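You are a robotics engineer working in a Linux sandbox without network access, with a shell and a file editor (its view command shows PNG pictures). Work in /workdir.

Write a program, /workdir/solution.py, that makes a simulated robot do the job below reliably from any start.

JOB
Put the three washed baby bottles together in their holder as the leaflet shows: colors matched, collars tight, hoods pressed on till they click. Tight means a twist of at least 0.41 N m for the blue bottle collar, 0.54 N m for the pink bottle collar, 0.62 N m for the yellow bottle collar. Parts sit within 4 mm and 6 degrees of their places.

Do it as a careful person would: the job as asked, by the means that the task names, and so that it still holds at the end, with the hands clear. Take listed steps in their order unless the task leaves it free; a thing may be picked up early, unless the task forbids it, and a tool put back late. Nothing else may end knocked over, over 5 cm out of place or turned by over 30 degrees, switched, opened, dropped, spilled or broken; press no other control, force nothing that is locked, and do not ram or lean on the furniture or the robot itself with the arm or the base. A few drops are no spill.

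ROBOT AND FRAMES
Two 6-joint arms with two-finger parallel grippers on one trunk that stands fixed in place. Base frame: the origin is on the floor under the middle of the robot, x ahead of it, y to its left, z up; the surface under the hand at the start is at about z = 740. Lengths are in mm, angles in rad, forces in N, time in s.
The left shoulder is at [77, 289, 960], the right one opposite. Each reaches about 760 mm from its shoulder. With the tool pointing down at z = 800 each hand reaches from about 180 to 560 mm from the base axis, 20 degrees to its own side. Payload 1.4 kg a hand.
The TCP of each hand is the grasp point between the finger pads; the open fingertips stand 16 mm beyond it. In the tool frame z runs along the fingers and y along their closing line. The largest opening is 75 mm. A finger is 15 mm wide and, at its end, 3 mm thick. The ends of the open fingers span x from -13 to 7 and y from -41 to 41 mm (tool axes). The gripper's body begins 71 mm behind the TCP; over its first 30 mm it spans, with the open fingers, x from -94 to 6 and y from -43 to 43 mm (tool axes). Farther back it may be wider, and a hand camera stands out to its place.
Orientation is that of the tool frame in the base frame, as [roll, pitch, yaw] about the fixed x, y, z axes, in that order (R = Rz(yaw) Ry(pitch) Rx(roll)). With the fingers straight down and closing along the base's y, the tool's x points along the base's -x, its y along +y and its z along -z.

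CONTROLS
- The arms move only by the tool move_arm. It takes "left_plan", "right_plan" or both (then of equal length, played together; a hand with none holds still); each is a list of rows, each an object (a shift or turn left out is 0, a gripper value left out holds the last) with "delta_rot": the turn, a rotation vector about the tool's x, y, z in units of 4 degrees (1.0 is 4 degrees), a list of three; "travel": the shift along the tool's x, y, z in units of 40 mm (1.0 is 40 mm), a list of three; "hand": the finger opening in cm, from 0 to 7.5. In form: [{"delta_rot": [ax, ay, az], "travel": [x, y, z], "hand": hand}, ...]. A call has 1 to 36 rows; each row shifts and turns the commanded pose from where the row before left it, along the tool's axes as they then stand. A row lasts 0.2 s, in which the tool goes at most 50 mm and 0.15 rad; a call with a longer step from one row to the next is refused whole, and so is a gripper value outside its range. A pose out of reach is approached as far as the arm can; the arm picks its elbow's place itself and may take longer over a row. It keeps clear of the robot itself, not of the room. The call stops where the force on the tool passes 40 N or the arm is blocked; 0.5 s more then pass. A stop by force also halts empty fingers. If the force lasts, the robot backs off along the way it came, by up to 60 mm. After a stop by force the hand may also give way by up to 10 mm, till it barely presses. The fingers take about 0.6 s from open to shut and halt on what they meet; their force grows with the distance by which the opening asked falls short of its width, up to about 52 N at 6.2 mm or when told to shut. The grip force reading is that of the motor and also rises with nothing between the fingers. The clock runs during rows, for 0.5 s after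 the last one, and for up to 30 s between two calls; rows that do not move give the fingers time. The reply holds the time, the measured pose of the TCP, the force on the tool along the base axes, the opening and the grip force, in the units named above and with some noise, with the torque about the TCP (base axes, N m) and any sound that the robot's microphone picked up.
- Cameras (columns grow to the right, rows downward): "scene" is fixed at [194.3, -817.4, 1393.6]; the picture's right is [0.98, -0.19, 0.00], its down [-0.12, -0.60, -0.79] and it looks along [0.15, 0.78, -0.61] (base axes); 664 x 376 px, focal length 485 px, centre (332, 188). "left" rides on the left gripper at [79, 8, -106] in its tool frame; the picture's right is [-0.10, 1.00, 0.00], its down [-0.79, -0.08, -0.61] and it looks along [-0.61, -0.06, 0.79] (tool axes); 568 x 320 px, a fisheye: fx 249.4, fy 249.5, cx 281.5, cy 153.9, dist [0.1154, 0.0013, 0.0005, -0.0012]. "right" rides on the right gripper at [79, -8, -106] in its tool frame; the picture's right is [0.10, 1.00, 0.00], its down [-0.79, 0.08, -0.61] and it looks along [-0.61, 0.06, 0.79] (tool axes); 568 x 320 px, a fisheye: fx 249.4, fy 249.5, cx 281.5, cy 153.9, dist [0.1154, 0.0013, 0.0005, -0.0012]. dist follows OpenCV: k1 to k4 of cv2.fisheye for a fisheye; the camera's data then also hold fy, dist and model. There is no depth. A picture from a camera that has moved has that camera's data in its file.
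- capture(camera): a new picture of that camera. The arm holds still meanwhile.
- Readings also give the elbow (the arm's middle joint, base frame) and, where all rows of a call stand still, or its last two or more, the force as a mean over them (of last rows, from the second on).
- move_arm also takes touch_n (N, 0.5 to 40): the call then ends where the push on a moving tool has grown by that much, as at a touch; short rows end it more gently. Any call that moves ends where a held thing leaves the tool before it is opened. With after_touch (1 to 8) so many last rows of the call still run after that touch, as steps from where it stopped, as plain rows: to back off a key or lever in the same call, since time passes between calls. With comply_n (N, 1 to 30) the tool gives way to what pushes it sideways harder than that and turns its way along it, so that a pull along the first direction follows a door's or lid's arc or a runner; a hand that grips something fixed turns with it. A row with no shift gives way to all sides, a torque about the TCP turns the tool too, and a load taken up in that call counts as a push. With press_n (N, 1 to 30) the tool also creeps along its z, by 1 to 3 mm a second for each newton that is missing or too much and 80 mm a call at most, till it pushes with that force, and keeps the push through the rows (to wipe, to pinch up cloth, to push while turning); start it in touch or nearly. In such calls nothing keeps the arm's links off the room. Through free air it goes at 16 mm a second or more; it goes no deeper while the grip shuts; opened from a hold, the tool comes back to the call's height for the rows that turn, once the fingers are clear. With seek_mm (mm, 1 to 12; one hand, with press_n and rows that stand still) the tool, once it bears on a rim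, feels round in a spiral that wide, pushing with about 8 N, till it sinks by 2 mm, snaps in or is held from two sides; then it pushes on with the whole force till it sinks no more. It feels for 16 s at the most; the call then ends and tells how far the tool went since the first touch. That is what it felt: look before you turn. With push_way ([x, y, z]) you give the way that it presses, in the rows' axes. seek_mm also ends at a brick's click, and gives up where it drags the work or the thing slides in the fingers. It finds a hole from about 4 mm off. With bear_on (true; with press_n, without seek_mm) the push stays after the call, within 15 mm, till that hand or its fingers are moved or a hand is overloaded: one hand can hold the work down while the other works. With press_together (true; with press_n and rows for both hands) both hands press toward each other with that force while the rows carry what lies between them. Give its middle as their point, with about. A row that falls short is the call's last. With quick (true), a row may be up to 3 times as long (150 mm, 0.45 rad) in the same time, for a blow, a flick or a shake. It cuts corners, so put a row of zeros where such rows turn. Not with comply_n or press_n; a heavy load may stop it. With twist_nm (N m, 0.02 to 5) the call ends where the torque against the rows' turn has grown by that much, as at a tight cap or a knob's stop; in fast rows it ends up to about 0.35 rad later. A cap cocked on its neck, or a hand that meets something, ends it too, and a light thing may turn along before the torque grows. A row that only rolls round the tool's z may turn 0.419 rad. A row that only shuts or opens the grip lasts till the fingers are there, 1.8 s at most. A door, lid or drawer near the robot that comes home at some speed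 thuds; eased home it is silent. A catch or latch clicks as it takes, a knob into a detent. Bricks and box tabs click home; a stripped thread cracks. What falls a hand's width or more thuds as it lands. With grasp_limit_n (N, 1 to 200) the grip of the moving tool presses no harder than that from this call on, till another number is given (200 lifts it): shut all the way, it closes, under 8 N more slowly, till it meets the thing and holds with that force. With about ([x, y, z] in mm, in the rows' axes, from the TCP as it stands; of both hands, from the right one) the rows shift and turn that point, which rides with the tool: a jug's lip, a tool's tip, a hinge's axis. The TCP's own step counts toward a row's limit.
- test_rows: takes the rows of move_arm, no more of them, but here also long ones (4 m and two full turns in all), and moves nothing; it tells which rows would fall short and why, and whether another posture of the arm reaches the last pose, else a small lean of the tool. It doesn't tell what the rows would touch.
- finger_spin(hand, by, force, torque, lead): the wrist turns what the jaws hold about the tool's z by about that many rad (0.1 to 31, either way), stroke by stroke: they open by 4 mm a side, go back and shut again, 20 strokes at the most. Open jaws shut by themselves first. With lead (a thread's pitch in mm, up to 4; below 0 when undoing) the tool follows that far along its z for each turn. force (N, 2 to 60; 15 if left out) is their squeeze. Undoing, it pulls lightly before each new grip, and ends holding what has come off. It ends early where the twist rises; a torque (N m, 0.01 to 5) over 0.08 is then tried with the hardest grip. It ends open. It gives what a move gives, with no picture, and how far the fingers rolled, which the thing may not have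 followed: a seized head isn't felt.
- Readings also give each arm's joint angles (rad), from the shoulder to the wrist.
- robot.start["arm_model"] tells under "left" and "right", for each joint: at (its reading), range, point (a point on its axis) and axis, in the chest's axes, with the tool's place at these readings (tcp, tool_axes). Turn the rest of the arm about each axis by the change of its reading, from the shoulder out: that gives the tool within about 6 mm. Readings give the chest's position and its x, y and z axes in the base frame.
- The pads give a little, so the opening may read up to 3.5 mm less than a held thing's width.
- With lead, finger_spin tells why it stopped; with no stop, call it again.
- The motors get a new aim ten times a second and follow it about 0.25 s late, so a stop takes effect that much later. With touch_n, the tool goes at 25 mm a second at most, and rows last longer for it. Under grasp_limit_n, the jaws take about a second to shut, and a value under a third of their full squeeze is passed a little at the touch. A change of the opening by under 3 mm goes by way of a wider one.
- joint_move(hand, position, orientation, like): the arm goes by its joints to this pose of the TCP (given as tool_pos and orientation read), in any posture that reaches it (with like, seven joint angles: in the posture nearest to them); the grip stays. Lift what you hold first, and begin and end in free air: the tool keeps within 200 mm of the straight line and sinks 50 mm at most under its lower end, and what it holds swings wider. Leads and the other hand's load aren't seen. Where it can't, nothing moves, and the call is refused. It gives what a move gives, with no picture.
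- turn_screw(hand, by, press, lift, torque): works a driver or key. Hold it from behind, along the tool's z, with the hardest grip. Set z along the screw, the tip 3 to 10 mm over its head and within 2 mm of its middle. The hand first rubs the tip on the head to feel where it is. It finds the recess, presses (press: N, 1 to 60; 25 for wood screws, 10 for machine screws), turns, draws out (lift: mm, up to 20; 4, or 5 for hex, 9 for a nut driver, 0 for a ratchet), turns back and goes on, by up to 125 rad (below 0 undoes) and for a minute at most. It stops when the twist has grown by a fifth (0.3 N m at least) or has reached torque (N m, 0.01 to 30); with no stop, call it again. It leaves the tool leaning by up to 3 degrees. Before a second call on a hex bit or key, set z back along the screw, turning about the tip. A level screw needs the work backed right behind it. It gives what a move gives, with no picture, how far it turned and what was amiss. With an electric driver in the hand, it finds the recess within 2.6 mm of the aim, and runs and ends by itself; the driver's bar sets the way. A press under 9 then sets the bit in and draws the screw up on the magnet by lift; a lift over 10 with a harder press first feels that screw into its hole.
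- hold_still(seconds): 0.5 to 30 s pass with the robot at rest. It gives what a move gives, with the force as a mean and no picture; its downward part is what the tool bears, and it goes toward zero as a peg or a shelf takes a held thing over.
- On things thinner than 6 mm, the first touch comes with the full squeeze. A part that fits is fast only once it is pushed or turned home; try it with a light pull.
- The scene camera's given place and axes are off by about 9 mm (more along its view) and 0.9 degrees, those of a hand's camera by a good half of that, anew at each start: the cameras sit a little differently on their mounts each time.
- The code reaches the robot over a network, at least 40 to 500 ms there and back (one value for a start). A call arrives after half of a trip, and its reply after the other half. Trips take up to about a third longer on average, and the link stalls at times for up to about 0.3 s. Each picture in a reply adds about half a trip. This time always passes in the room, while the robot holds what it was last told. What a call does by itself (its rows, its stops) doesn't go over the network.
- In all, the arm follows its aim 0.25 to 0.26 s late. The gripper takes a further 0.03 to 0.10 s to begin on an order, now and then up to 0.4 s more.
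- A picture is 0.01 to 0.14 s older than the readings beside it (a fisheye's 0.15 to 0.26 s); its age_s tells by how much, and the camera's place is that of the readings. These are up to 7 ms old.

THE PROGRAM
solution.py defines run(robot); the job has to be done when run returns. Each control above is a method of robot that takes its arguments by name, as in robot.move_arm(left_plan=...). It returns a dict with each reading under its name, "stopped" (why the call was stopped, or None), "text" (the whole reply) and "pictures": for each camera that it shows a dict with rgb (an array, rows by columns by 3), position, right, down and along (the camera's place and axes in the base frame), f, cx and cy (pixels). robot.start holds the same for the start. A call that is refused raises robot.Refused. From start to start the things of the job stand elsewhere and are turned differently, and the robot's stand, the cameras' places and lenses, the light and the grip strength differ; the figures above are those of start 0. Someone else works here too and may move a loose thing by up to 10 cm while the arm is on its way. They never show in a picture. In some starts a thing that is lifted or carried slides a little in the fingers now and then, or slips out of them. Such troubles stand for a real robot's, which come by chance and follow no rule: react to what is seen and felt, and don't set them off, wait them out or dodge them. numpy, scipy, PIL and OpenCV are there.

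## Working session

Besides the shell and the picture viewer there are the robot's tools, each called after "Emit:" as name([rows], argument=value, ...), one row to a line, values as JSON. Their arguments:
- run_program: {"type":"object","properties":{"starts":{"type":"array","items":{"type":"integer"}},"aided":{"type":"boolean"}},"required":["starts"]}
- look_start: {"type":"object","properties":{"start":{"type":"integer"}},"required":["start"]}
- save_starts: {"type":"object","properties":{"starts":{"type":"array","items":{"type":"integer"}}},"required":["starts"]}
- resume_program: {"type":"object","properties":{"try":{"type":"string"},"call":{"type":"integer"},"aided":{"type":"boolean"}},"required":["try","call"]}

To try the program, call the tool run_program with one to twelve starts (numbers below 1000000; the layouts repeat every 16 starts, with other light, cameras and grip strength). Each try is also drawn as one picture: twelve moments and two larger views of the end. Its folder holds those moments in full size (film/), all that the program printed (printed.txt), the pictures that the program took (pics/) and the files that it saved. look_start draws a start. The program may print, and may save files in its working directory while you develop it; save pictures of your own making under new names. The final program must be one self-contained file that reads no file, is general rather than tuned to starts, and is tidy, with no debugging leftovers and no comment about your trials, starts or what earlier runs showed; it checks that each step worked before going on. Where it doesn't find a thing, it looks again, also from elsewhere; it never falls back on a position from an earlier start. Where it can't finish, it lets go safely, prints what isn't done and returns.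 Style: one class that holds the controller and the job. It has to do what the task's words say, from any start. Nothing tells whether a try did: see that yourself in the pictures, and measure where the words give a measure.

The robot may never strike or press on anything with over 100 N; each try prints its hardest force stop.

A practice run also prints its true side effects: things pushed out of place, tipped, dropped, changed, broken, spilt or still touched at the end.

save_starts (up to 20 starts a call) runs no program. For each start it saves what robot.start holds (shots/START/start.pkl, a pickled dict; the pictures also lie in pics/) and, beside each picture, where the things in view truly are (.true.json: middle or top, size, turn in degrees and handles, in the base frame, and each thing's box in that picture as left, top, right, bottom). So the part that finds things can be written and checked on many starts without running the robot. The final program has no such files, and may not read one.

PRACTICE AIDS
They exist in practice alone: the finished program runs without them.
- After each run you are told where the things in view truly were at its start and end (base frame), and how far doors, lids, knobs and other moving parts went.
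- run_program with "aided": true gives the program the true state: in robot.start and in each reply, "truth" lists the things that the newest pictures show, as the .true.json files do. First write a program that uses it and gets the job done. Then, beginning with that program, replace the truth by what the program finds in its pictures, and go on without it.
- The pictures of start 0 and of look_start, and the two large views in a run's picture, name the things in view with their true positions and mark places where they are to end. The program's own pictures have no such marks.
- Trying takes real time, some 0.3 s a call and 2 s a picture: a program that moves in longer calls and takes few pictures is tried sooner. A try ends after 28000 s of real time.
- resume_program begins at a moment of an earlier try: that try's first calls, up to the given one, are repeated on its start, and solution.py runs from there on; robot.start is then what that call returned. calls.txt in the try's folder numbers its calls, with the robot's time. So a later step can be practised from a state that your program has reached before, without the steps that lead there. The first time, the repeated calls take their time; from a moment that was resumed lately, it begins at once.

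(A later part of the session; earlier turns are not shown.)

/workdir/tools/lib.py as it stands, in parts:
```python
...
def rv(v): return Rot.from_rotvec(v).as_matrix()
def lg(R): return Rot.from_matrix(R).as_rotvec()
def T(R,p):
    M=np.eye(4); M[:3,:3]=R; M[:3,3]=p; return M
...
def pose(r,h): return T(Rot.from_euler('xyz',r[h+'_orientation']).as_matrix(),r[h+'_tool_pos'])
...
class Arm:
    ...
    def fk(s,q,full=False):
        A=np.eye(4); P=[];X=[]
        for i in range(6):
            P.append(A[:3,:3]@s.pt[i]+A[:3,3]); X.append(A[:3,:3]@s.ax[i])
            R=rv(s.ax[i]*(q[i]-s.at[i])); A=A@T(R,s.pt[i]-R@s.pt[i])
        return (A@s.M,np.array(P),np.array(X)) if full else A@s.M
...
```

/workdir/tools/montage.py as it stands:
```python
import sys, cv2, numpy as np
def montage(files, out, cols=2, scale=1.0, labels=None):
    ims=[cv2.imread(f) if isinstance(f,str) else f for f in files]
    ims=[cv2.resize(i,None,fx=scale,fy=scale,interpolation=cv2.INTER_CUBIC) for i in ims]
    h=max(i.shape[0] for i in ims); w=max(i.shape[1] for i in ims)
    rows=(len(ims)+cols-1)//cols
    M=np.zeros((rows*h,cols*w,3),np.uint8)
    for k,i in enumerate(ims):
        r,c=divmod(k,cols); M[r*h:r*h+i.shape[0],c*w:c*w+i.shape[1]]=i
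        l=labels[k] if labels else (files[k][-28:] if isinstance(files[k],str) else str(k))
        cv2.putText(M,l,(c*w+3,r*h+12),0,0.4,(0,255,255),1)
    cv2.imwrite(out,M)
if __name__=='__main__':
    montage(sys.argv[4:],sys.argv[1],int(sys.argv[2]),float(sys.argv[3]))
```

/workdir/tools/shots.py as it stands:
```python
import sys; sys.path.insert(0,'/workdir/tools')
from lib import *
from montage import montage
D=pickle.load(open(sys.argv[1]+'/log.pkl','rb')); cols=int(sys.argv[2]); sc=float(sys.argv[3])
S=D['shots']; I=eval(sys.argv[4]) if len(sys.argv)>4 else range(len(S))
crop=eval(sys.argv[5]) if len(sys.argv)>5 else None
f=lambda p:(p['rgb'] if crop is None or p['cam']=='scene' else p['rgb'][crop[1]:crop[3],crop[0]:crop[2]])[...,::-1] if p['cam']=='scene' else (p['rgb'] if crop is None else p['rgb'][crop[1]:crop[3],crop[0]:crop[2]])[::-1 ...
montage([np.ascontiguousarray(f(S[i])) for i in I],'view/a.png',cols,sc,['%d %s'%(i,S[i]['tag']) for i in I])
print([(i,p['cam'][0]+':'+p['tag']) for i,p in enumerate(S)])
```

```bash
cd /workdir; grep -v 'nipple \[[25][29]' runs/008_start0/printed.txt | sed "s/'stops so far[^]]*//" | head -50 | cut -c1-260;  python3 tools/shots.py runs/008_start0 3 1.0 "[2,3,4,5,7,9]"
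```

```text
shut           #6 [ 501.8 -183.6  809.4] F [-1.0, -0.9, 2.3] M [-0.01, 0.07, -0.06] w 50.7 51.7 []
press          #7 [ 502.5 -183.4  805.8] F [-9.3, -2.7, 22.4] M [-0.22, 0.62, -0.08] w 50.7 51.9 []
after          #8 [ 502.7 -183.3  805.8] F [-9.7, -3.0, 21.3] M [-0.24, 0.57, -0.08] w 50.7 52.0 []
press turn     #9 [ 503.1 -181.1  805.5] F [-15.0, -5.3, 25.2] M [0.3, 0.36, 0.42] w 50.7 51.8 []
      true: bottle holder [502.0, -94.0, 758.0] yaw -89.0 tilt 0 [740.0, 776.0] {}
      true: yellow baby bottle [504.0, -180.0, 799.0] yaw -28.0 tilt 1 [745.0, 852.0] {}
turn back      #11 [ 505.3 -183.4  804.7] F [-11.5, -0.7, 28.4] M [-0.2, 0.33, -0.67] w 50.7 51.9 []
      true: bottle holder [503.0, -94.0, 758.0] yaw -88.0 tilt 0 [740.0, 776.0] {}
      true: yellow baby bottle [507.0, -183.0, 798.0] yaw -6.0 tilt 1 [745.0, 851.0] {}
open           #13 [ 510.6 -180.5  788.2] F [2.1, 0.7, -0.2] M [-0.05, 0.0, -0.07] w 64.6 0.0 []
up             #14 [ 505.  -182.   866.2] F [-3.0, -0.3, -2.4] M [-0.03, -0.12, -0.05] w 64.6 0.0 []
[ 501.1 -178.9  901.4] [504.4, -179.2, 872.1]
vent           #23 [ 363.9 -305.8  829.2] F [1.1, -0.5, -0.8] M [0.04, -0.08, -0.12] w 39.8 0.1 []
shut           #25 [ 361.1 -306.5  829.2] F [1.9, -0.4, 0.4] M [-0.05, -0.07, -0.09] w 0.0 39.9 []
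lift           #27 [ 370.6 -304.8  894.8] F [1.5, -1.6, -3.5] M [0.02, -0.06, 0.06] w 0.0 40.5 []
      true: bottle vent [326.0, -294.0, 789.0] yaw -105.0 tilt 0 [752.0, 827.0] {}
      true: bottle vent [383.0, -290.0, 789.0] yaw -74.0 tilt 0 [752.0, 827.0] {}
      true: bottle vent [441.0, -287.0, 789.0] yaw -97.0 tilt 0 [752.0, 827.0] {}
      true: bottle vent [326.0, -294.0, 789.0] yaw -105.0 tilt 0 [752.0, 827.0] {}
      true: bottle vent [383.0, -290.0, 789.0] yaw -74.0 tilt 0 [752.0, 827.0] {}
      true: bottle vent [441.0, -287.0, 789.0] yaw -97.0 tilt 0 [752.0, 827.0] {}
      true: bottle vent [326.0, -294.0, 789.0] yaw -105.0 tilt 0 [752.0, 827.0] {}
      true: bottle vent [383.0, -290.0, 789.0] yaw -74.0 tilt 0 [752.0, 827.0] {}
      true: bottle vent [441.0, -287.0, 789.0] yaw -97.0 tilt 0 [752.0, 827.0] {}
down           #42 [ 503.2 -183.4  880.9] F [5.0, 1.2, -0.1] M [-0.06, 0.08, -0.03] w 0.0 39.7 []
down           #43 [ 503.7 -183.3  878.9] F [3.5, 0.8, -0.4] M [-0.05, 0.05, -0.06] w 0.0 39.9 []
down           #44 [ 504.  -183.   876.8] F [2.1, -0.1, 0.7] M [-0.03, 0.06, -0.07] w 0.0 40.1 []
down           #45 [ 505.5 -182.6  876.6] F [1.9, 0.6, 2.3] M [-0.04, 0.07, -0.06] w 0.0 40.4 []
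      true: bottle vent [326.0, -294.0, 789.0] yaw -105.0 tilt 0 [752.0, 827.0] {}
      true: bottle vent [383.0, -290.0, 789.0] yaw -74.0 tilt 0 [752.0, 827.0] {}
      true: bottle vent [441.0, -287.0, 789.0] yaw -97.0 tilt 0 [752.0, 827.0] {}
open           #48 [ 505.3 -182.8  876.1] F [2.9, 0.3, 0.2] M [-0.05, 0.05, -0.02] w 35.0 0.1 []
      true: bottle vent [326.0, -294.0, 789.0] yaw -105.0 tilt 0 [752.0, 827.0] {}
      true: bottle vent [383.0, -290.0, 789.0] yaw -74.0 tilt 0 [752.0, 827.0] {}
      true: yellow baby bottle [506.0, -183.0, 798.0] yaw -6.0 tilt 0 [746.0, 851.0] {}
      true: bottle vent [441.0, -287.0, 789.0] yaw -97.0 tilt 0 [752.0, 827.0] {}
nipple         #60 [ 358.3 -386.3  755. ] F [2.4, -0.5, -3.0] M [-0.06, -0.14, -0.06] w 50.0 0.0 []
shut           #62 [ 358.  -385.9  758.7] F [-2.2, 0.1, 2.3] M [-0.01, 0.0, -0.05] w 26.2 51.9 []
lift           #64 [ 363.6 -385.7  822.8] F [-0.3, -0.4, -2.9] M [-0.02, -0.08, 0.04] w 26.2 51.9 []
      true: bottle nipple [372.0, -388.0, 823.0] yaw 122.0 tilt 3 [804.0, 843.0] {}
      true: bottle nipple [513.0, -179.0, 904.0] yaw 154.0 tilt 2 [885.0, 923.0] {}
      true: bottle nipple [511.0, -180.0, 882.0] yaw 154.0 tilt 2 [862.0, 901.0] {}
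down           #79 [ 504.  -183.3  882.7] F [3.3, 0.8, 0.2] M [-0.06, 0.09, -0.07] w 26.2 51.8 []
down           #80 [ 503.7 -183.1  881.1] F [2.7, 1.1, 0.3] M [-0.03, 0.04, -0.01] w 26.2 51.4 []
down           #81 [ 504.1 -183.4  878.6] F [1.9, 1.3, 0.8] M [-0.03, 0.07, -0.05] w 26.2 51.4 []
down           #82 [ 505.  -183.   877.3] F [2.6, 0.3, 1.1] M [-0.03, 0.06, -0.06] w 26.2 51.7 []
      true: bottle nipple [513.0, -179.0, 877.0] yaw 154.0 tilt 3 [858.0, 897.0] {}
open           #85 [ 504.9 -183.   877.2] F [1.1, 1.0, 0.0] M [-0.02, 0.05, -0.01] w 45.2 0.1 []
      true: yellow baby bottle [506.0, -183.0, 798.0] yaw -6.0 tilt 0 [746.0, 851.0] {}
      true: bottle nipple [514.0, -179.0, 869.0] yaw 154.0 tilt 0 [851.0, 888.0] {}
[(0, 's:'), (1, 's:'), (2, 'r:vent'), (3, 'r:vent'), (4, 'r:vent'), (5, 'r:held vent'), (6, 's:'), (7, 'r:hover vent'), (8, 's:'), (9, 'r:near vent'), (10, 's:'), (11, 'r:down vent'), (12, 's:'), (13, 'r:left vent'), (14, 's:'), (15, 'r:nipple'), (16, 'r:nipple'), (17, 'r:nipple'), (18, 'r:held nipple'), (19, 's:'), (20, 'r:hover nipple'), (21, 's:'), (22, 'r:near nipple'), (23, 's:'), (24, 'r:down nipple'), (25, 's:'), (26, 'r:left nipple'), (27, 's:'), (28, 'r:yellow bottle collar'), (29, 'r:yellow bottle collar'), (30, 'r:yellow bottle collar'), (31, 'r:held yellow bottle collar'), (32, 's:'), (33, 'r:hover yellow bottle collar'), (34, 's:'), (35, 'r:near yellow bottle collar'), (36, 's:'), (37, 'r:down yellow bottle collar'), (38, 's:')]
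```

View /workdir/view/a.png

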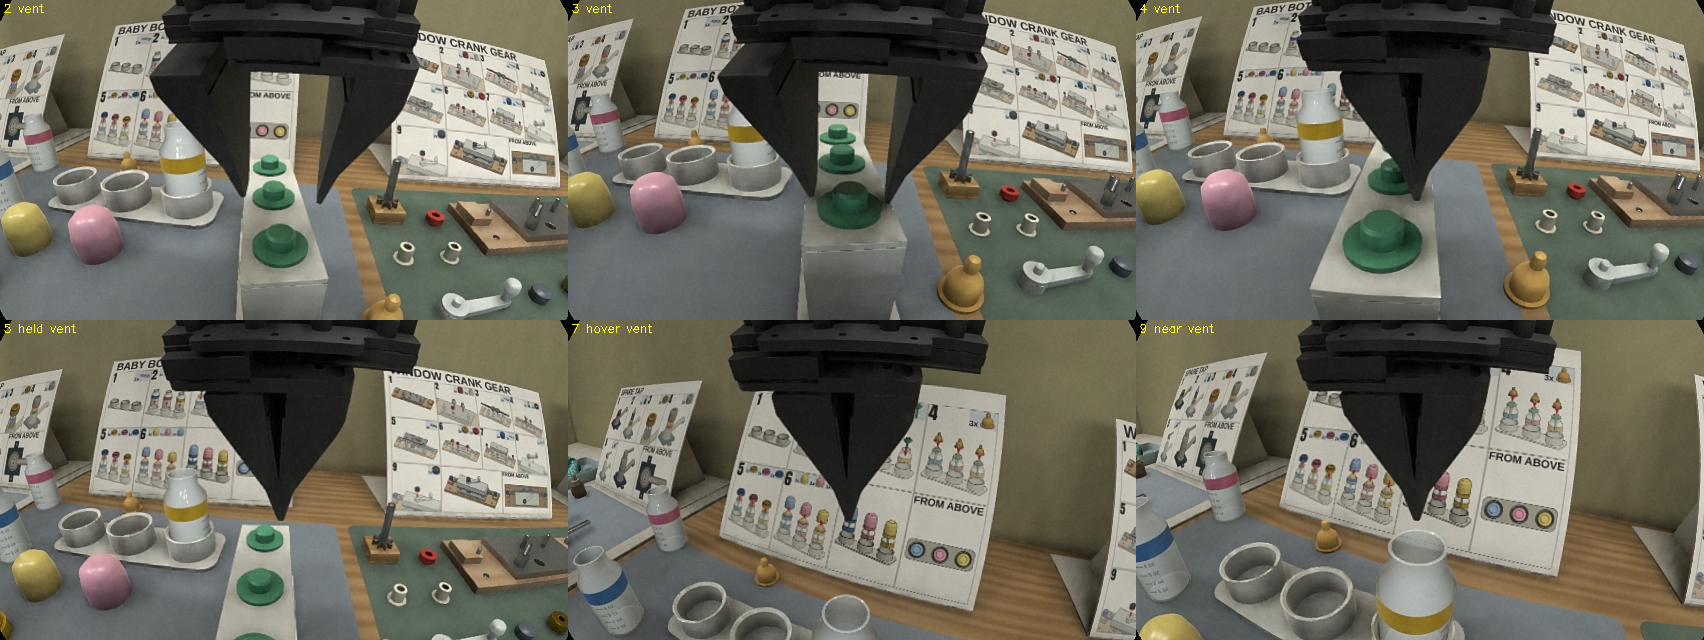

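```bash
cd /workdir
cat > /tmp/a.py <<'E'
import sys; sys.path.insert(0,'/workdir/tools')
from lib import *
for run in ['007_start0','004_start0']:
    D=pickle.load(open(f'runs/{run}/log.pkl','rb')); st=D['start']; h='right'; A=Arm(st,h); cmd=pose(st,h); out=[]
    for n,k,r in D['log'][1:]:
        if n!='move_arm' or 'right_plan' not in k: continue
        for row in k['right_plan']: cmd=cmd@T(rv(np.radians(np.array(row.get('delta_rot',[0,0,0]))*4)),np.array(row.get('travel',[0,0,0]))*40.)
        q=np.array(r[h+'_joint angles'])[J]; M,P,X=A.fk(q,True); Jm=np.vstack([np.cross(X,M[:3,3]-P).T/1000,X.T]); m=pose(r,h)
        d=np.r_[(cmd[:3,3]-m[:3,3])/1000,lg(cmd[:3,:3]@m[:3,:3].T)]; dq=np.linalg.solve(Jm,d)
        F=np.r_[r.get(h+'_mean force',r[h+'_contact_force']),r[h+'_moment']]
        out.append(np.r_[d[:3]*1000,np.degrees(dq),-Jm.T@F])
    out=np.array(out)
    if run[:3]=='007': print(out[4:])
    else: print(out[:16]); print(out.mean(0),out.std(0))
E
python3 /tmp/a.py;  python3 tools/shots.py runs/008_start0 3 1.0 "[16,18,20,24,26,29,31,33,37]"
```

```text
[[ -1.02  -0.7   -2.86  -0.     0.27   0.39  -0.4    0.08   0.03  -0.2    0.5    0.52   0.13   0.1   -0.03]
 [ -0.73  -1.02  -3.02  -0.09   0.28   0.45  -0.52   0.06   0.02  -0.31   0.63   0.46  -0.02   0.19  -0.09]
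 [ -0.67  -0.83  -3.82  -0.12   0.71   0.29  -0.73  -0.06  -0.04  -0.18   0.43   0.01  -0.15   0.08  -0.02]
 [ -0.86  -1.28  -3.23  -0.2    0.55   0.27  -0.52  -0.11  -0.08  -0.7    1.01   1.13   0.35   0.38  -0.12]
 [ -1.15  -1.65  -3.37  -0.26   0.54   0.3   -0.45  -0.15  -0.11  -0.13   0.36   0.38   0.12   0.06  -0.02]
 [ -1.44  -2.04  -3.41  -0.32   0.5    0.32  -0.35  -0.19  -0.14  -0.16   0.37   0.27   0.01   0.1   -0.03]
 [ -1.54  -1.64  -3.51  -0.16   0.48   0.42  -0.54  -0.05  -0.2   -0.13   0.36   0.16  -0.05   0.05  -0.02]
 [  2.6   -0.11   6.02  -0.21  -1.05  -0.16   0.06  -0.02  -0.1    0.13  -0.93  -0.52   0.12  -0.08   0.01]
 [ -0.61  -2.33  -5.24  -0.19   0.48   0.42  -0.49   0.26   0.25  -0.43   0.35   0.47   0.22   0.14  -0.01]
 [  0.12  -3.38  -5.36  -0.33   0.45   0.56  -0.81   0.28   0.17  -0.07   0.69   0.36   0.03   0.07   0.02]
 [  0.27  -3.36  -5.18  -0.3    0.41   0.61  -0.91   0.39   0.22  -0.03   0.86   0.67   0.18   0.04  -0.01]
 [  0.27  -3.26  -5.78  -0.28   0.59   0.46  -0.82   0.39   0.23  -0.57   0.42   0.42   0.16   0.2   -0.03]
 [  1.17  -2.96  -6.18  -0.27   0.77   0.33  -0.98   0.4    0.24  -0.09   0.96   0.67   0.16   0.08   0.02]
 [  0.07  -3.36  -6.18  -0.29   0.57   0.64  -1.1    0.39   0.22   0.63   0.35   0.06  -0.13  -0.19   0.05]
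 [ -0.13  -3.56  -6.28  -0.31   0.57   0.68  -1.14   0.38   0.21  -0.22   0.47   0.13  -0.09   0.13   0.01]
 [ -0.03  -3.06  -5.78  -0.26   0.58   0.54  -1.01   0.35   0.15  -0.16   0.03  -0.08  -0.1    0.06   0.  ]
 [ -0.43  -2.86  -7.48  -0.22   0.73   0.76  -1.37   0.37   0.19   0.18   1.41   0.9    0.14  -0.04   0.01]
 [ -0.53  -2.96 -11.08  -0.23   1.19   0.91  -1.87   0.36   0.18  -0.38   2.44   1.51   0.23   0.18  -0.04]
 [ -0.63  -3.06 -14.78  -0.24   1.61   1.21  -2.59   0.36   0.17   0.11   2.19   0.65  -0.37   0.     0.02]
 [ -0.83  -3.06 -18.48  -0.23   2.08   1.38  -3.12   0.35   0.18  -0.05   3.23   1.39  -0.2    0.05   0.01]
 [ -0.93  -3.16 -10.98  -0.24   1.17   0.87  -1.7    0.35   0.17  -0.32   1.36  -0.39  -0.8    0.12  -0.  ]
 [ -1.17  -3.59 -10.98  -0.05   1.15   0.89  -1.6    1.2    0.99  -0.28   2.2    1.8    0.46   0.13   0.1 ]
 [ -1.09  -3.31 -10.88  -0.01   1.27   0.61  -1.25   1.21   0.97   0.     1.69   0.27  -0.44   0.07   0.14]
 [ -0.71  -2.93 -10.68  -0.03   1.45   0.18  -0.79   1.04   0.91  -0.03   2.37   0.93  -0.21   0.04   0.11]
 [ -1.33  -2.46 -11.08  -0.28   1.2    0.82  -1.6   -0.38  -1.23  -0.53   2.42   1.77   0.41   0.16  -0.22]
 [ -1.43  -2.26  -7.38  -0.21   0.75   0.58  -0.91  -0.21  -0.93  -0.29   2.05   1.8    0.58   0.12  -0.16]
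 [ -1.53  -2.16  -3.88  -0.18   0.32   0.34  -0.24  -0.13  -0.81  -0.38   0.5    0.16  -0.04   0.13  -0.17]
 [ -1.43  -2.46  -0.28  -0.21  -0.1    0.07   0.45  -0.09  -0.74  -0.38   0.46   0.43   0.21   0.12  -0.13]
 [ -1.63  -2.56 -14.78  -0.22   1.64   1.04  -2.15  -0.1   -0.74  -0.08   2.96   1.77   0.2    0.02  -0.12]
 [ -1.53  -3.36 -15.78  -0.33   1.73   1.17  -2.36  -0.15  -0.84   0.17   0.2    0.16   0.03  -0.02  -0.04]
 [  2.57  -1.16   5.92  -0.27  -0.65  -0.15  -0.13  -0.14  -0.08  -0.22  -1.99  -2.82  -1.48   0.08  -0.07]]
[[-1.5  -2.    3.   -0.43  0.46 -1.09  1.19  0.07 -0.52 -0.19 -0.36 -1.18 -0.6   0.14 -0.03]
 [-2.4  -1.23 -0.59  0.29 -0.96  0.89 -0.29  0.79  0.32  0.12  0.36  1.15  0.66 -0.06  0.03]
 [ 0.   -1.9  -1.58 -0.39  0.88 -0.94  0.92 -0.37 -0.44 -0.09 -0.89 -2.12 -1.54  0.07 -0.15]
 [ 0.93  0.88  2.12 -0.01 -0.66  0.29 -0.49 -0.36 -0.17  0.07  0.56  1.7   1.05  0.    0.07]
 [-3.48  2.41 -0.03  0.42 -0.14  0.16  0.17 -0.41  0.36 -0.27 -0.68 -1.77 -0.99 -0.06 -0.09]
 [ 4.7   3.79  1.2   0.    0.69 -0.84 -0.46  0.52  0.15  0.14 -0.58 -1.8  -1.21 -0.06  0.09]
 [ 3.35 -3.97 -3.21 -0.65  0.76 -0.51  0.53 -0.06 -0.7  -0.24 -1.04 -2.09 -1.78  0.12 -0.16]
 [-0.79  1.92  2.47  0.27 -0.49  0.07 -0.28  0.04  0.57  0.08  0.58  1.99  1.41 -0.08  0.08]
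 [ 2.29  1.04  1.28 -0.1   0.28 -0.58  0.08 -0.4  -0.36 -0.06 -0.42 -1.64 -1.24 -0.05 -0.13]
 [ 0.36 -1.88  5.73 -0.01 -0.24 -0.86  0.85  0.75  0.49 -0.27 -0.51 -0.5  -0.02  0.27 -0.03]
 [ 0.53  0.07 -1.96 -0.2  -0.03  0.54 -0.77 -0.41 -0.46 -0.12  0.5   1.14  0.48  0.07 -0.08]
 [ 2.63  0.67  4.84 -0.16 -0.37 -0.64  0.11 -0.33 -0.38 -0.17 -0.75 -1.14 -0.33  0.12 -0.06]
 [-2.17 -0.03 -3.46 -0.05  0.    0.71 -0.33 -0.32 -0.16 -0.3   0.58  0.83  0.17  0.18 -0.09]
 [ 5.63  0.77  2.44 -0.39  0.31 -0.59 -0.7  -0.5  -0.54 -0.3  -0.61 -1.71 -1.09  0.15 -0.03]
 [ 4.23  2.27  1.44  0.27  0.25 -0.35 -0.73  0.18  0.29  0.27 -0.62 -1.72 -1.08 -0.19  0.1 ]
 [ 1.44 -0.86 -0.41 -0.27  0.89 -1.04  0.86 -0.28 -0.46 -0.45 -0.67 -1.89 -1.27  0.11 -0.19]]
[ 0.81 -0.54 -0.04 -0.08  0.17 -0.23  0.09  0.09 -0.1  -0.01 -0.38 -0.79 -0.6   0.02 -0.05] [2.04 1.68 2.78 0.25 0.59 0.54 0.58 0.39 0.34 0.31 0.64 1.55 1.13 0.11 0.12]
[(0, 's:'), (1, 's:'), (2, 'r:vent'), (3, 'r:vent'), (4, 'r:vent'), (5, 'r:held vent'), (6, 's:'), (7, 'r:hover vent'), (8, 's:'), (9, 'r:near vent'), (10, 's:'), (11, 'r:down vent'), (12, 's:'), (13, 'r:left vent'), (14, 's:'), (15, 'r:nipple'), (16, 'r:nipple'), (17, 'r:nipple'), (18, 'r:held nipple'), (19, 's:'), (20, 'r:hover nipple'), (21, 's:'), (22, 'r:near nipple'), (23, 's:'), (24, 'r:down nipple'), (25, 's:'), (26, 'r:left nipple'), (27, 's:'), (28, 'r:yellow bottle collar'), (29, 'r:yellow bottle collar'), (30, 'r:yellow bottle collar'), (31, 'r:held yellow bottle collar'), (32, 's:'), (33, 'r:hover yellow bottle collar'), (34, 's:'), (35, 'r:near yellow bottle collar'), (36, 's:'), (37, 'r:down yellow bottle collar'), (38, 's:')]
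```

View /workdir/view/a.png

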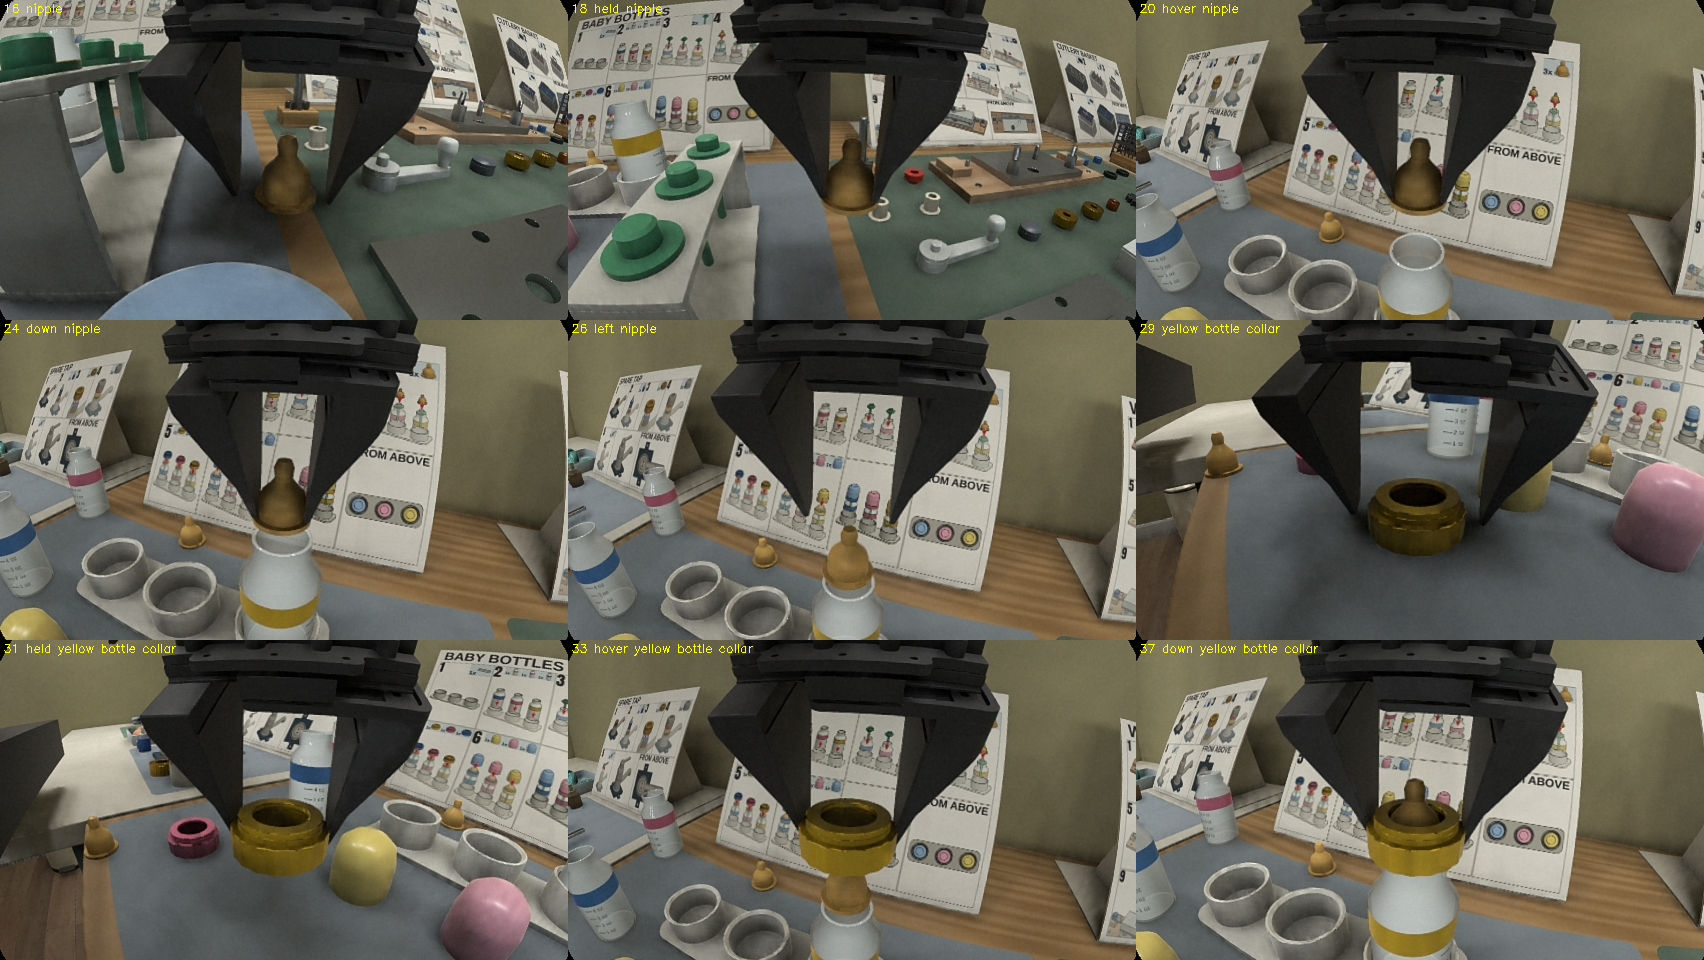

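```bash
cd /workdir; ls; wc -l tools/*.py; cat tools/lib.py
```

```text
pics
runs
shots
solution.py
start0
tools
view
   83 tools/ba.py
   82 tools/fit.py
  150 tools/lib.py
   14 tools/montage.py
    9 tools/shots.py
  338 total
import numpy as np, pickle, json, cv2, time
from scipy.spatial.transform import Rotation as Rot
np.set_printoptions(precision=2,suppress=True,linewidth=170)
def rv(v): return Rot.from_rotvec(v).as_matrix()
def lg(R): return Rot.from_matrix(R).as_rotvec()
def T(R,p):
    M=np.eye(4); M[:3,:3]=R; M[:3,3]=p; return M
inv=np.linalg.inv
def unit(v): v=np.asarray(v,float); return v/np.linalg.norm(v,axis=-1,keepdims=True)
def pose(r,h): return T(Rot.from_euler('xyz',r[h+'_orientation']).as_matrix(),r[h+'_tool_pos'])
def down(p,yaw=0,tilt=0):
    return T(rv([0,0,yaw])@rv([0,-tilt,0])@np.diag([-1.,1,-1]),p)
def campose(p):
    U,_,V=np.linalg.svd(np.array([p['right'],p['down'],p['along']]).T)
    return T(U@V,p['position'])
J=[0,1,3,4,5,6]
class Arm:
    def __init__(s,start,h):
        m=start['arm_model'][h]; c=np.array(start['chest position'])
        s.at=np.array(m['at'])[J]; s.rng=np.array(m['range'])[J]; s.pt=np.array(m['point'])[J]+c; s.ax=unit(np.array(m['axis'])[J])
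        U,_,V=np.linalg.svd(np.array(m['tool_axes']).T); s.M=T(U@V,np.array(m['tcp'])+c)
    def fk(s,q,full=False):
        A=np.eye(4); P=[];X=[]
        for i in range(6):
            P.append(A[:3,:3]@s.pt[i]+A[:3,3]); X.append(A[:3,:3]@s.ax[i])
            R=rv(s.ax[i]*(q[i]-s.at[i])); A=A@T(R,s.pt[i]-R@s.pt[i])
        return (A@s.M,np.array(P),np.array(X)) if full else A@s.M
    def ik(s,G,q=None):
        q=np.array(s.at if q is None else q,float)
        for it in range(40):
            M,P,X=s.fk(q,True)
            e=np.r_[G[:3,3]-M[:3,3],200*lg(G[:3,:3]@M[:3,:3].T)]
            if np.linalg.norm(e)<.05: return q
            Jm=np.vstack([np.cross(X,M[:3,3]-P).T,200*X.T])
            d=np.linalg.solve(Jm.T@Jm+10*np.eye(6),Jm.T@e); d*=min(1,.4/abs(d).max())
            q=np.clip(q+d,s.rng[:,0]+.05,s.rng[:,1]-.05)
        return None
def project(pic,C,P):
    X=(np.asarray(P,float)-C[:3,3])@C[:3,:3]
    if 'dist' in pic:
        r=np.hypot(X[...,0],X[...,1])+1e-9; t=np.arctan2(r,X[...,2]); k=pic['dist']; t2=t*t
        d=t*(1+t2*(k[0]+t2*(k[1]+t2*(k[2]+t2*k[3]))))/r
        return np.stack([pic['cx']+pic['f']*d*X[...,0],pic['cy']+pic['fy']*d*X[...,1]],-1)
    return np.stack([pic['cx']+pic['f']*X[...,0]/X[...,2],pic['cy']+pic['f']*X[...,1]/X[...,2]],-1)
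def rays(pic,uv):
    uv=np.asarray(uv,float); x=(uv[...,0]-pic['cx'])/pic['f']; y=(uv[...,1]-pic['cy'])/pic.get('fy',pic['f'])
    if 'dist' not in pic: return unit(np.stack([x,y,np.ones_like(x)],-1))
    d=np.hypot(x,y)+1e-9; k=pic['dist']; t=d.copy()
    for _ in range(8):
        t2=t*t; t=t-(t*(1+t2*(k[0]+t2*(k[1]+t2*(k[2]+t2*k[3]))))-d)/(1+t2*(3*k[0]+t2*(5*k[1]+t2*(7*k[2]+9*t2*k[3]))))
    return np.stack([np.sin(t)*x/d,np.sin(t)*y/d,np.cos(t)],-1)
class Bot:
    def __init__(s,robot):
        s.robot=robot; s.r=robot.start; s.log=[('start',{},robot.start)]
        s.cmd={h:pose(s.r,h) for h in('left','right')}; s.shots=[]
    def call(s,name,**k):
        r=getattr(s.robot,name)(**k); s.log.append((name,k,r))
        if 'left_tool_pos' in r: s.r=r
        return r
    def rows(s,A,B,step=40,turn=.13,n=1):
        w=lg(A[:3,:3].T@B[:3,:3]); d=B[:3,3]-A[:3,3]
        n=int(max(n,np.ceil(np.linalg.norm(d)/step),np.ceil(np.linalg.norm(w)/turn)))
        return [{'delta_rot':list(np.degrees(w/n)/4),'travel':list((A[:3,:3]@rv(w*i/n)).T@d/n/40)} for i in range(n)]
    def go(s,h,*goals,step=40,turn=.13,rest=1,**k):
        rows=[]
        for G in goals: rows+=s.rows(s.cmd[h],G,step,turn); s.cmd[h]=G.copy()
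        rows+=[{'travel':[0,0,0]}]*rest
        while rows:
            r=s.call('move_arm',**{h+'_plan':rows[:36]},**k); rows=rows[36:]
            if r['stopped']: print('stopped',r['stopped']); s.cmd[h]=pose(r,h); break
        return r
    def hand(s,h,w,n=1,**k): return s.call('move_arm',**{h+'_plan':[{'hand':w/10}]*n},**k)
    def shot(s,c,tag=''):
        r=s.call('capture',camera=c); p=r['pictures'][c]
        p=dict(p,cam=c,read={k:v for k,v in s.r.items() if k not in('pictures','text','truth','arm_model')},truth=r.get('truth'),tag=tag,cmd=s.cmd.get(c))
        s.shots.append(p); return p
    def save(s): pickle.dump(dict(start=s.robot.start,shots=s.shots,log=[(n,k,{a:b for a,b in r.items() if a!='pictures'}) for n,k,r in s.log]),open('log.pkl','wb'))
def truth(s):
    D={}
    for c in ['scene','left','right']:
        for t in json.load(open(f'/workdir/shots/{s}/pics/000_{c}.true.json'))['things']: D[(t['name'],tuple(t['centre']))]=t
    return [D[k] for k in sorted(D)]
X6=lambda x:T(rv(np.asarray(x[3:])/100),x[:3])
def tau(a,q):
    M,P,X=a.fk(q,True)
    coms=[(1,(P[1]+P[2])/2,1.2),(2,(P[2]+P[3])/2,.9),(3,(P[3]+P[4])/2,.45),(4,P[5],.4),(5,(M@[-43,0,-90,1])[:3],.6)]
    return np.array([sum(np.cross(c-P[j],[0,0,-9.81*m])@X[j] for k,c,m in coms if k>=j)/1000 for j in range(6)])
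class CalBot(Bot):
    def __init__(s,robot,no):
        Bot.__init__(s,robot); st=pickle.load(open(f'/workdir/shots/{no}/start.pkl','rb')); s.no=no
        c=pickle.load(open(f'/workdir/runs/004_start{no}/cal.pkl','rb')); x=[c[h][0] for h in('left','right')]; s.B={h:c[h][1] for h in c}
        s.A={h:Arm(st,h) for h in('left','right')}; s.y=dict(zip(s.A,x)); s.bl={h:np.zeros(6) for h in s.A}
        s.Mt={h:inv(pose(st,h))@campose(st['pictures'][h])@X6(s.y[h][:6]) for h in s.A}
    def q(s,h): return np.array(s.r[h+'_joint angles'])[J]
    def call(s,name,**k):
        q0={h:s.q(h) for h in s.A}; r=Bot.call(s,name,**k)
        for h in s.A: s.bl[h]=np.clip(s.bl[h]+(s.q(h)-q0[h])/.004,-1,1)
        return r
    def dq(s,h,q): y=s.y[h]; return (y[6:12]+y[12:18]*tau(s.A[h],q)+y[18:24]*s.bl[h])/100
    def true(s,h):
        q=s.q(h); return s.B[h]@s.A[h].fk(q+s.dq(h,q))@inv(s.A[h].fk(q))@pose(s.r,h)
    def read(s,h,G):
        q=s.A[h].ik(inv(s.B[h])@G,s.q(h))
        if q is None: raise RuntimeError('out of reach %s'%G)
        return s.A[h].fk(q-s.dq(h,q))
    def to(s,h,*G,fine=0,**k):
        r=s.go(h,*[s.read(h,g) for g in G],**k)
        for i in range(fine):
            M=s.true(h); d=G[-1][:3,3]-M[:3,3]; w=lg(G[-1][:3,:3]@M[:3,:3].T)
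            if np.linalg.norm(d)<.6: break
            C=s.cmd[h]; r=s.go(h,T(rv(w*.6)@C[:3,:3],C[:3,3]+d*.8))
        return r
    def shot(s,c,tag=''):
        p=Bot.shot(s,c,tag)
        if c!='scene': p['tool']=s.true(c); p['C']=p['tool']@s.Mt[c]
        return p
    def say(s,h,tag=''):
        r=s.r; M=s.true(h)
        extra=[l for l in r['text'].split('\n') if not l.startswith(('left_','right_','chest','time_s','truth','right joints','left joints'))]
        print('%-14s'%tag,'#%d'%len(s.log),M[:3,3].round(1),'F',r[h+'_contact_force'],'M',r[h+'_moment'],'w',r[h+'_gripper_width'],r[h+'_finger_force'],extra)
    def az(s,h,p): return np.arctan2(p[1]-(300 if h=='left' else -300),p[0]-60)
def zoom(p,P,half=45,n=460,rings=(),axis=None,C=None,gain=1.0):
    """virtual view looking at P, world-up is up"""
    C=p['C'] if C is None else C; P=np.array(P,float); z=unit(P-C[:3,3]); x=unit(np.cross(z,[0,0,1])); y=np.cross(z,x); D=np.linalg.norm(P-C[:3,3])
    g=(np.arange(n)-n/2+.5)/n*2*half; W=P+g[None,:,None]*x+g[:,None,None]*y
    uv=project(p,C,W).astype(np.float32); im=cv2.remap(np.ascontiguousarray(p['rgb'][...,::-1]),uv[...,0],uv[...,1],cv2.INTER_CUBIC)
    im=np.clip(im*gain,0,255).astype(np.uint8)
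    def pr(X):
        Y=X-C[:3,3]; return np.stack([Y@x,Y@y],-1)/(Y@z)[...,None]*D/(2*half)*n+n/2-.5
    a=np.linspace(0,2*np.pi,48,endpoint=False)
    for c,r in rings:
        for u in pr(np.array(c)+r*np.stack([np.cos(a),np.sin(a),0*a],-1)): cv2.circle(im,(int(u[0]*8),int(u[1]*8)),6,(0,0,255),-1,cv2.LINE_AA,3)
    return im

def recal(D,no):
    class R: start=D['start']
    b=CalBot(R,no); it=iter(D['shots'])
    for n,k,r in D['log'][1:]:
        setattr(R,n,lambda **kw:r); b.call(n)
        if n=='capture':
            p=next(it)
            if p['cam']!='scene': p['tool']=b.true(p['cam']); p['C']=p['tool']@b.Mt[p['cam']]; p['tools']={h:b.true(h) for h in b.A}
    return b
def tr(b,*keys,cam='scene'):
    p=b.shot(cam)
    for t in p['truth'] or []:
        if any(k in t['name'] for k in keys): print('      true:',t['name'],t['centre'],'yaw',t['yaw'],'tilt',t['tilt'],t['foot_top_z'],{k:v for k,v in t.items() if k not in('name','centre','yaw','tilt','foot_top_z','box','size')})
def up(G,d): G=G.copy(); G[2,3]+=d; return G
def spin(G,c,a):
    R=rv([0,0,a]); c=np.array([c[0],c[1],0.]); return T(R,c-R@c)@G
```

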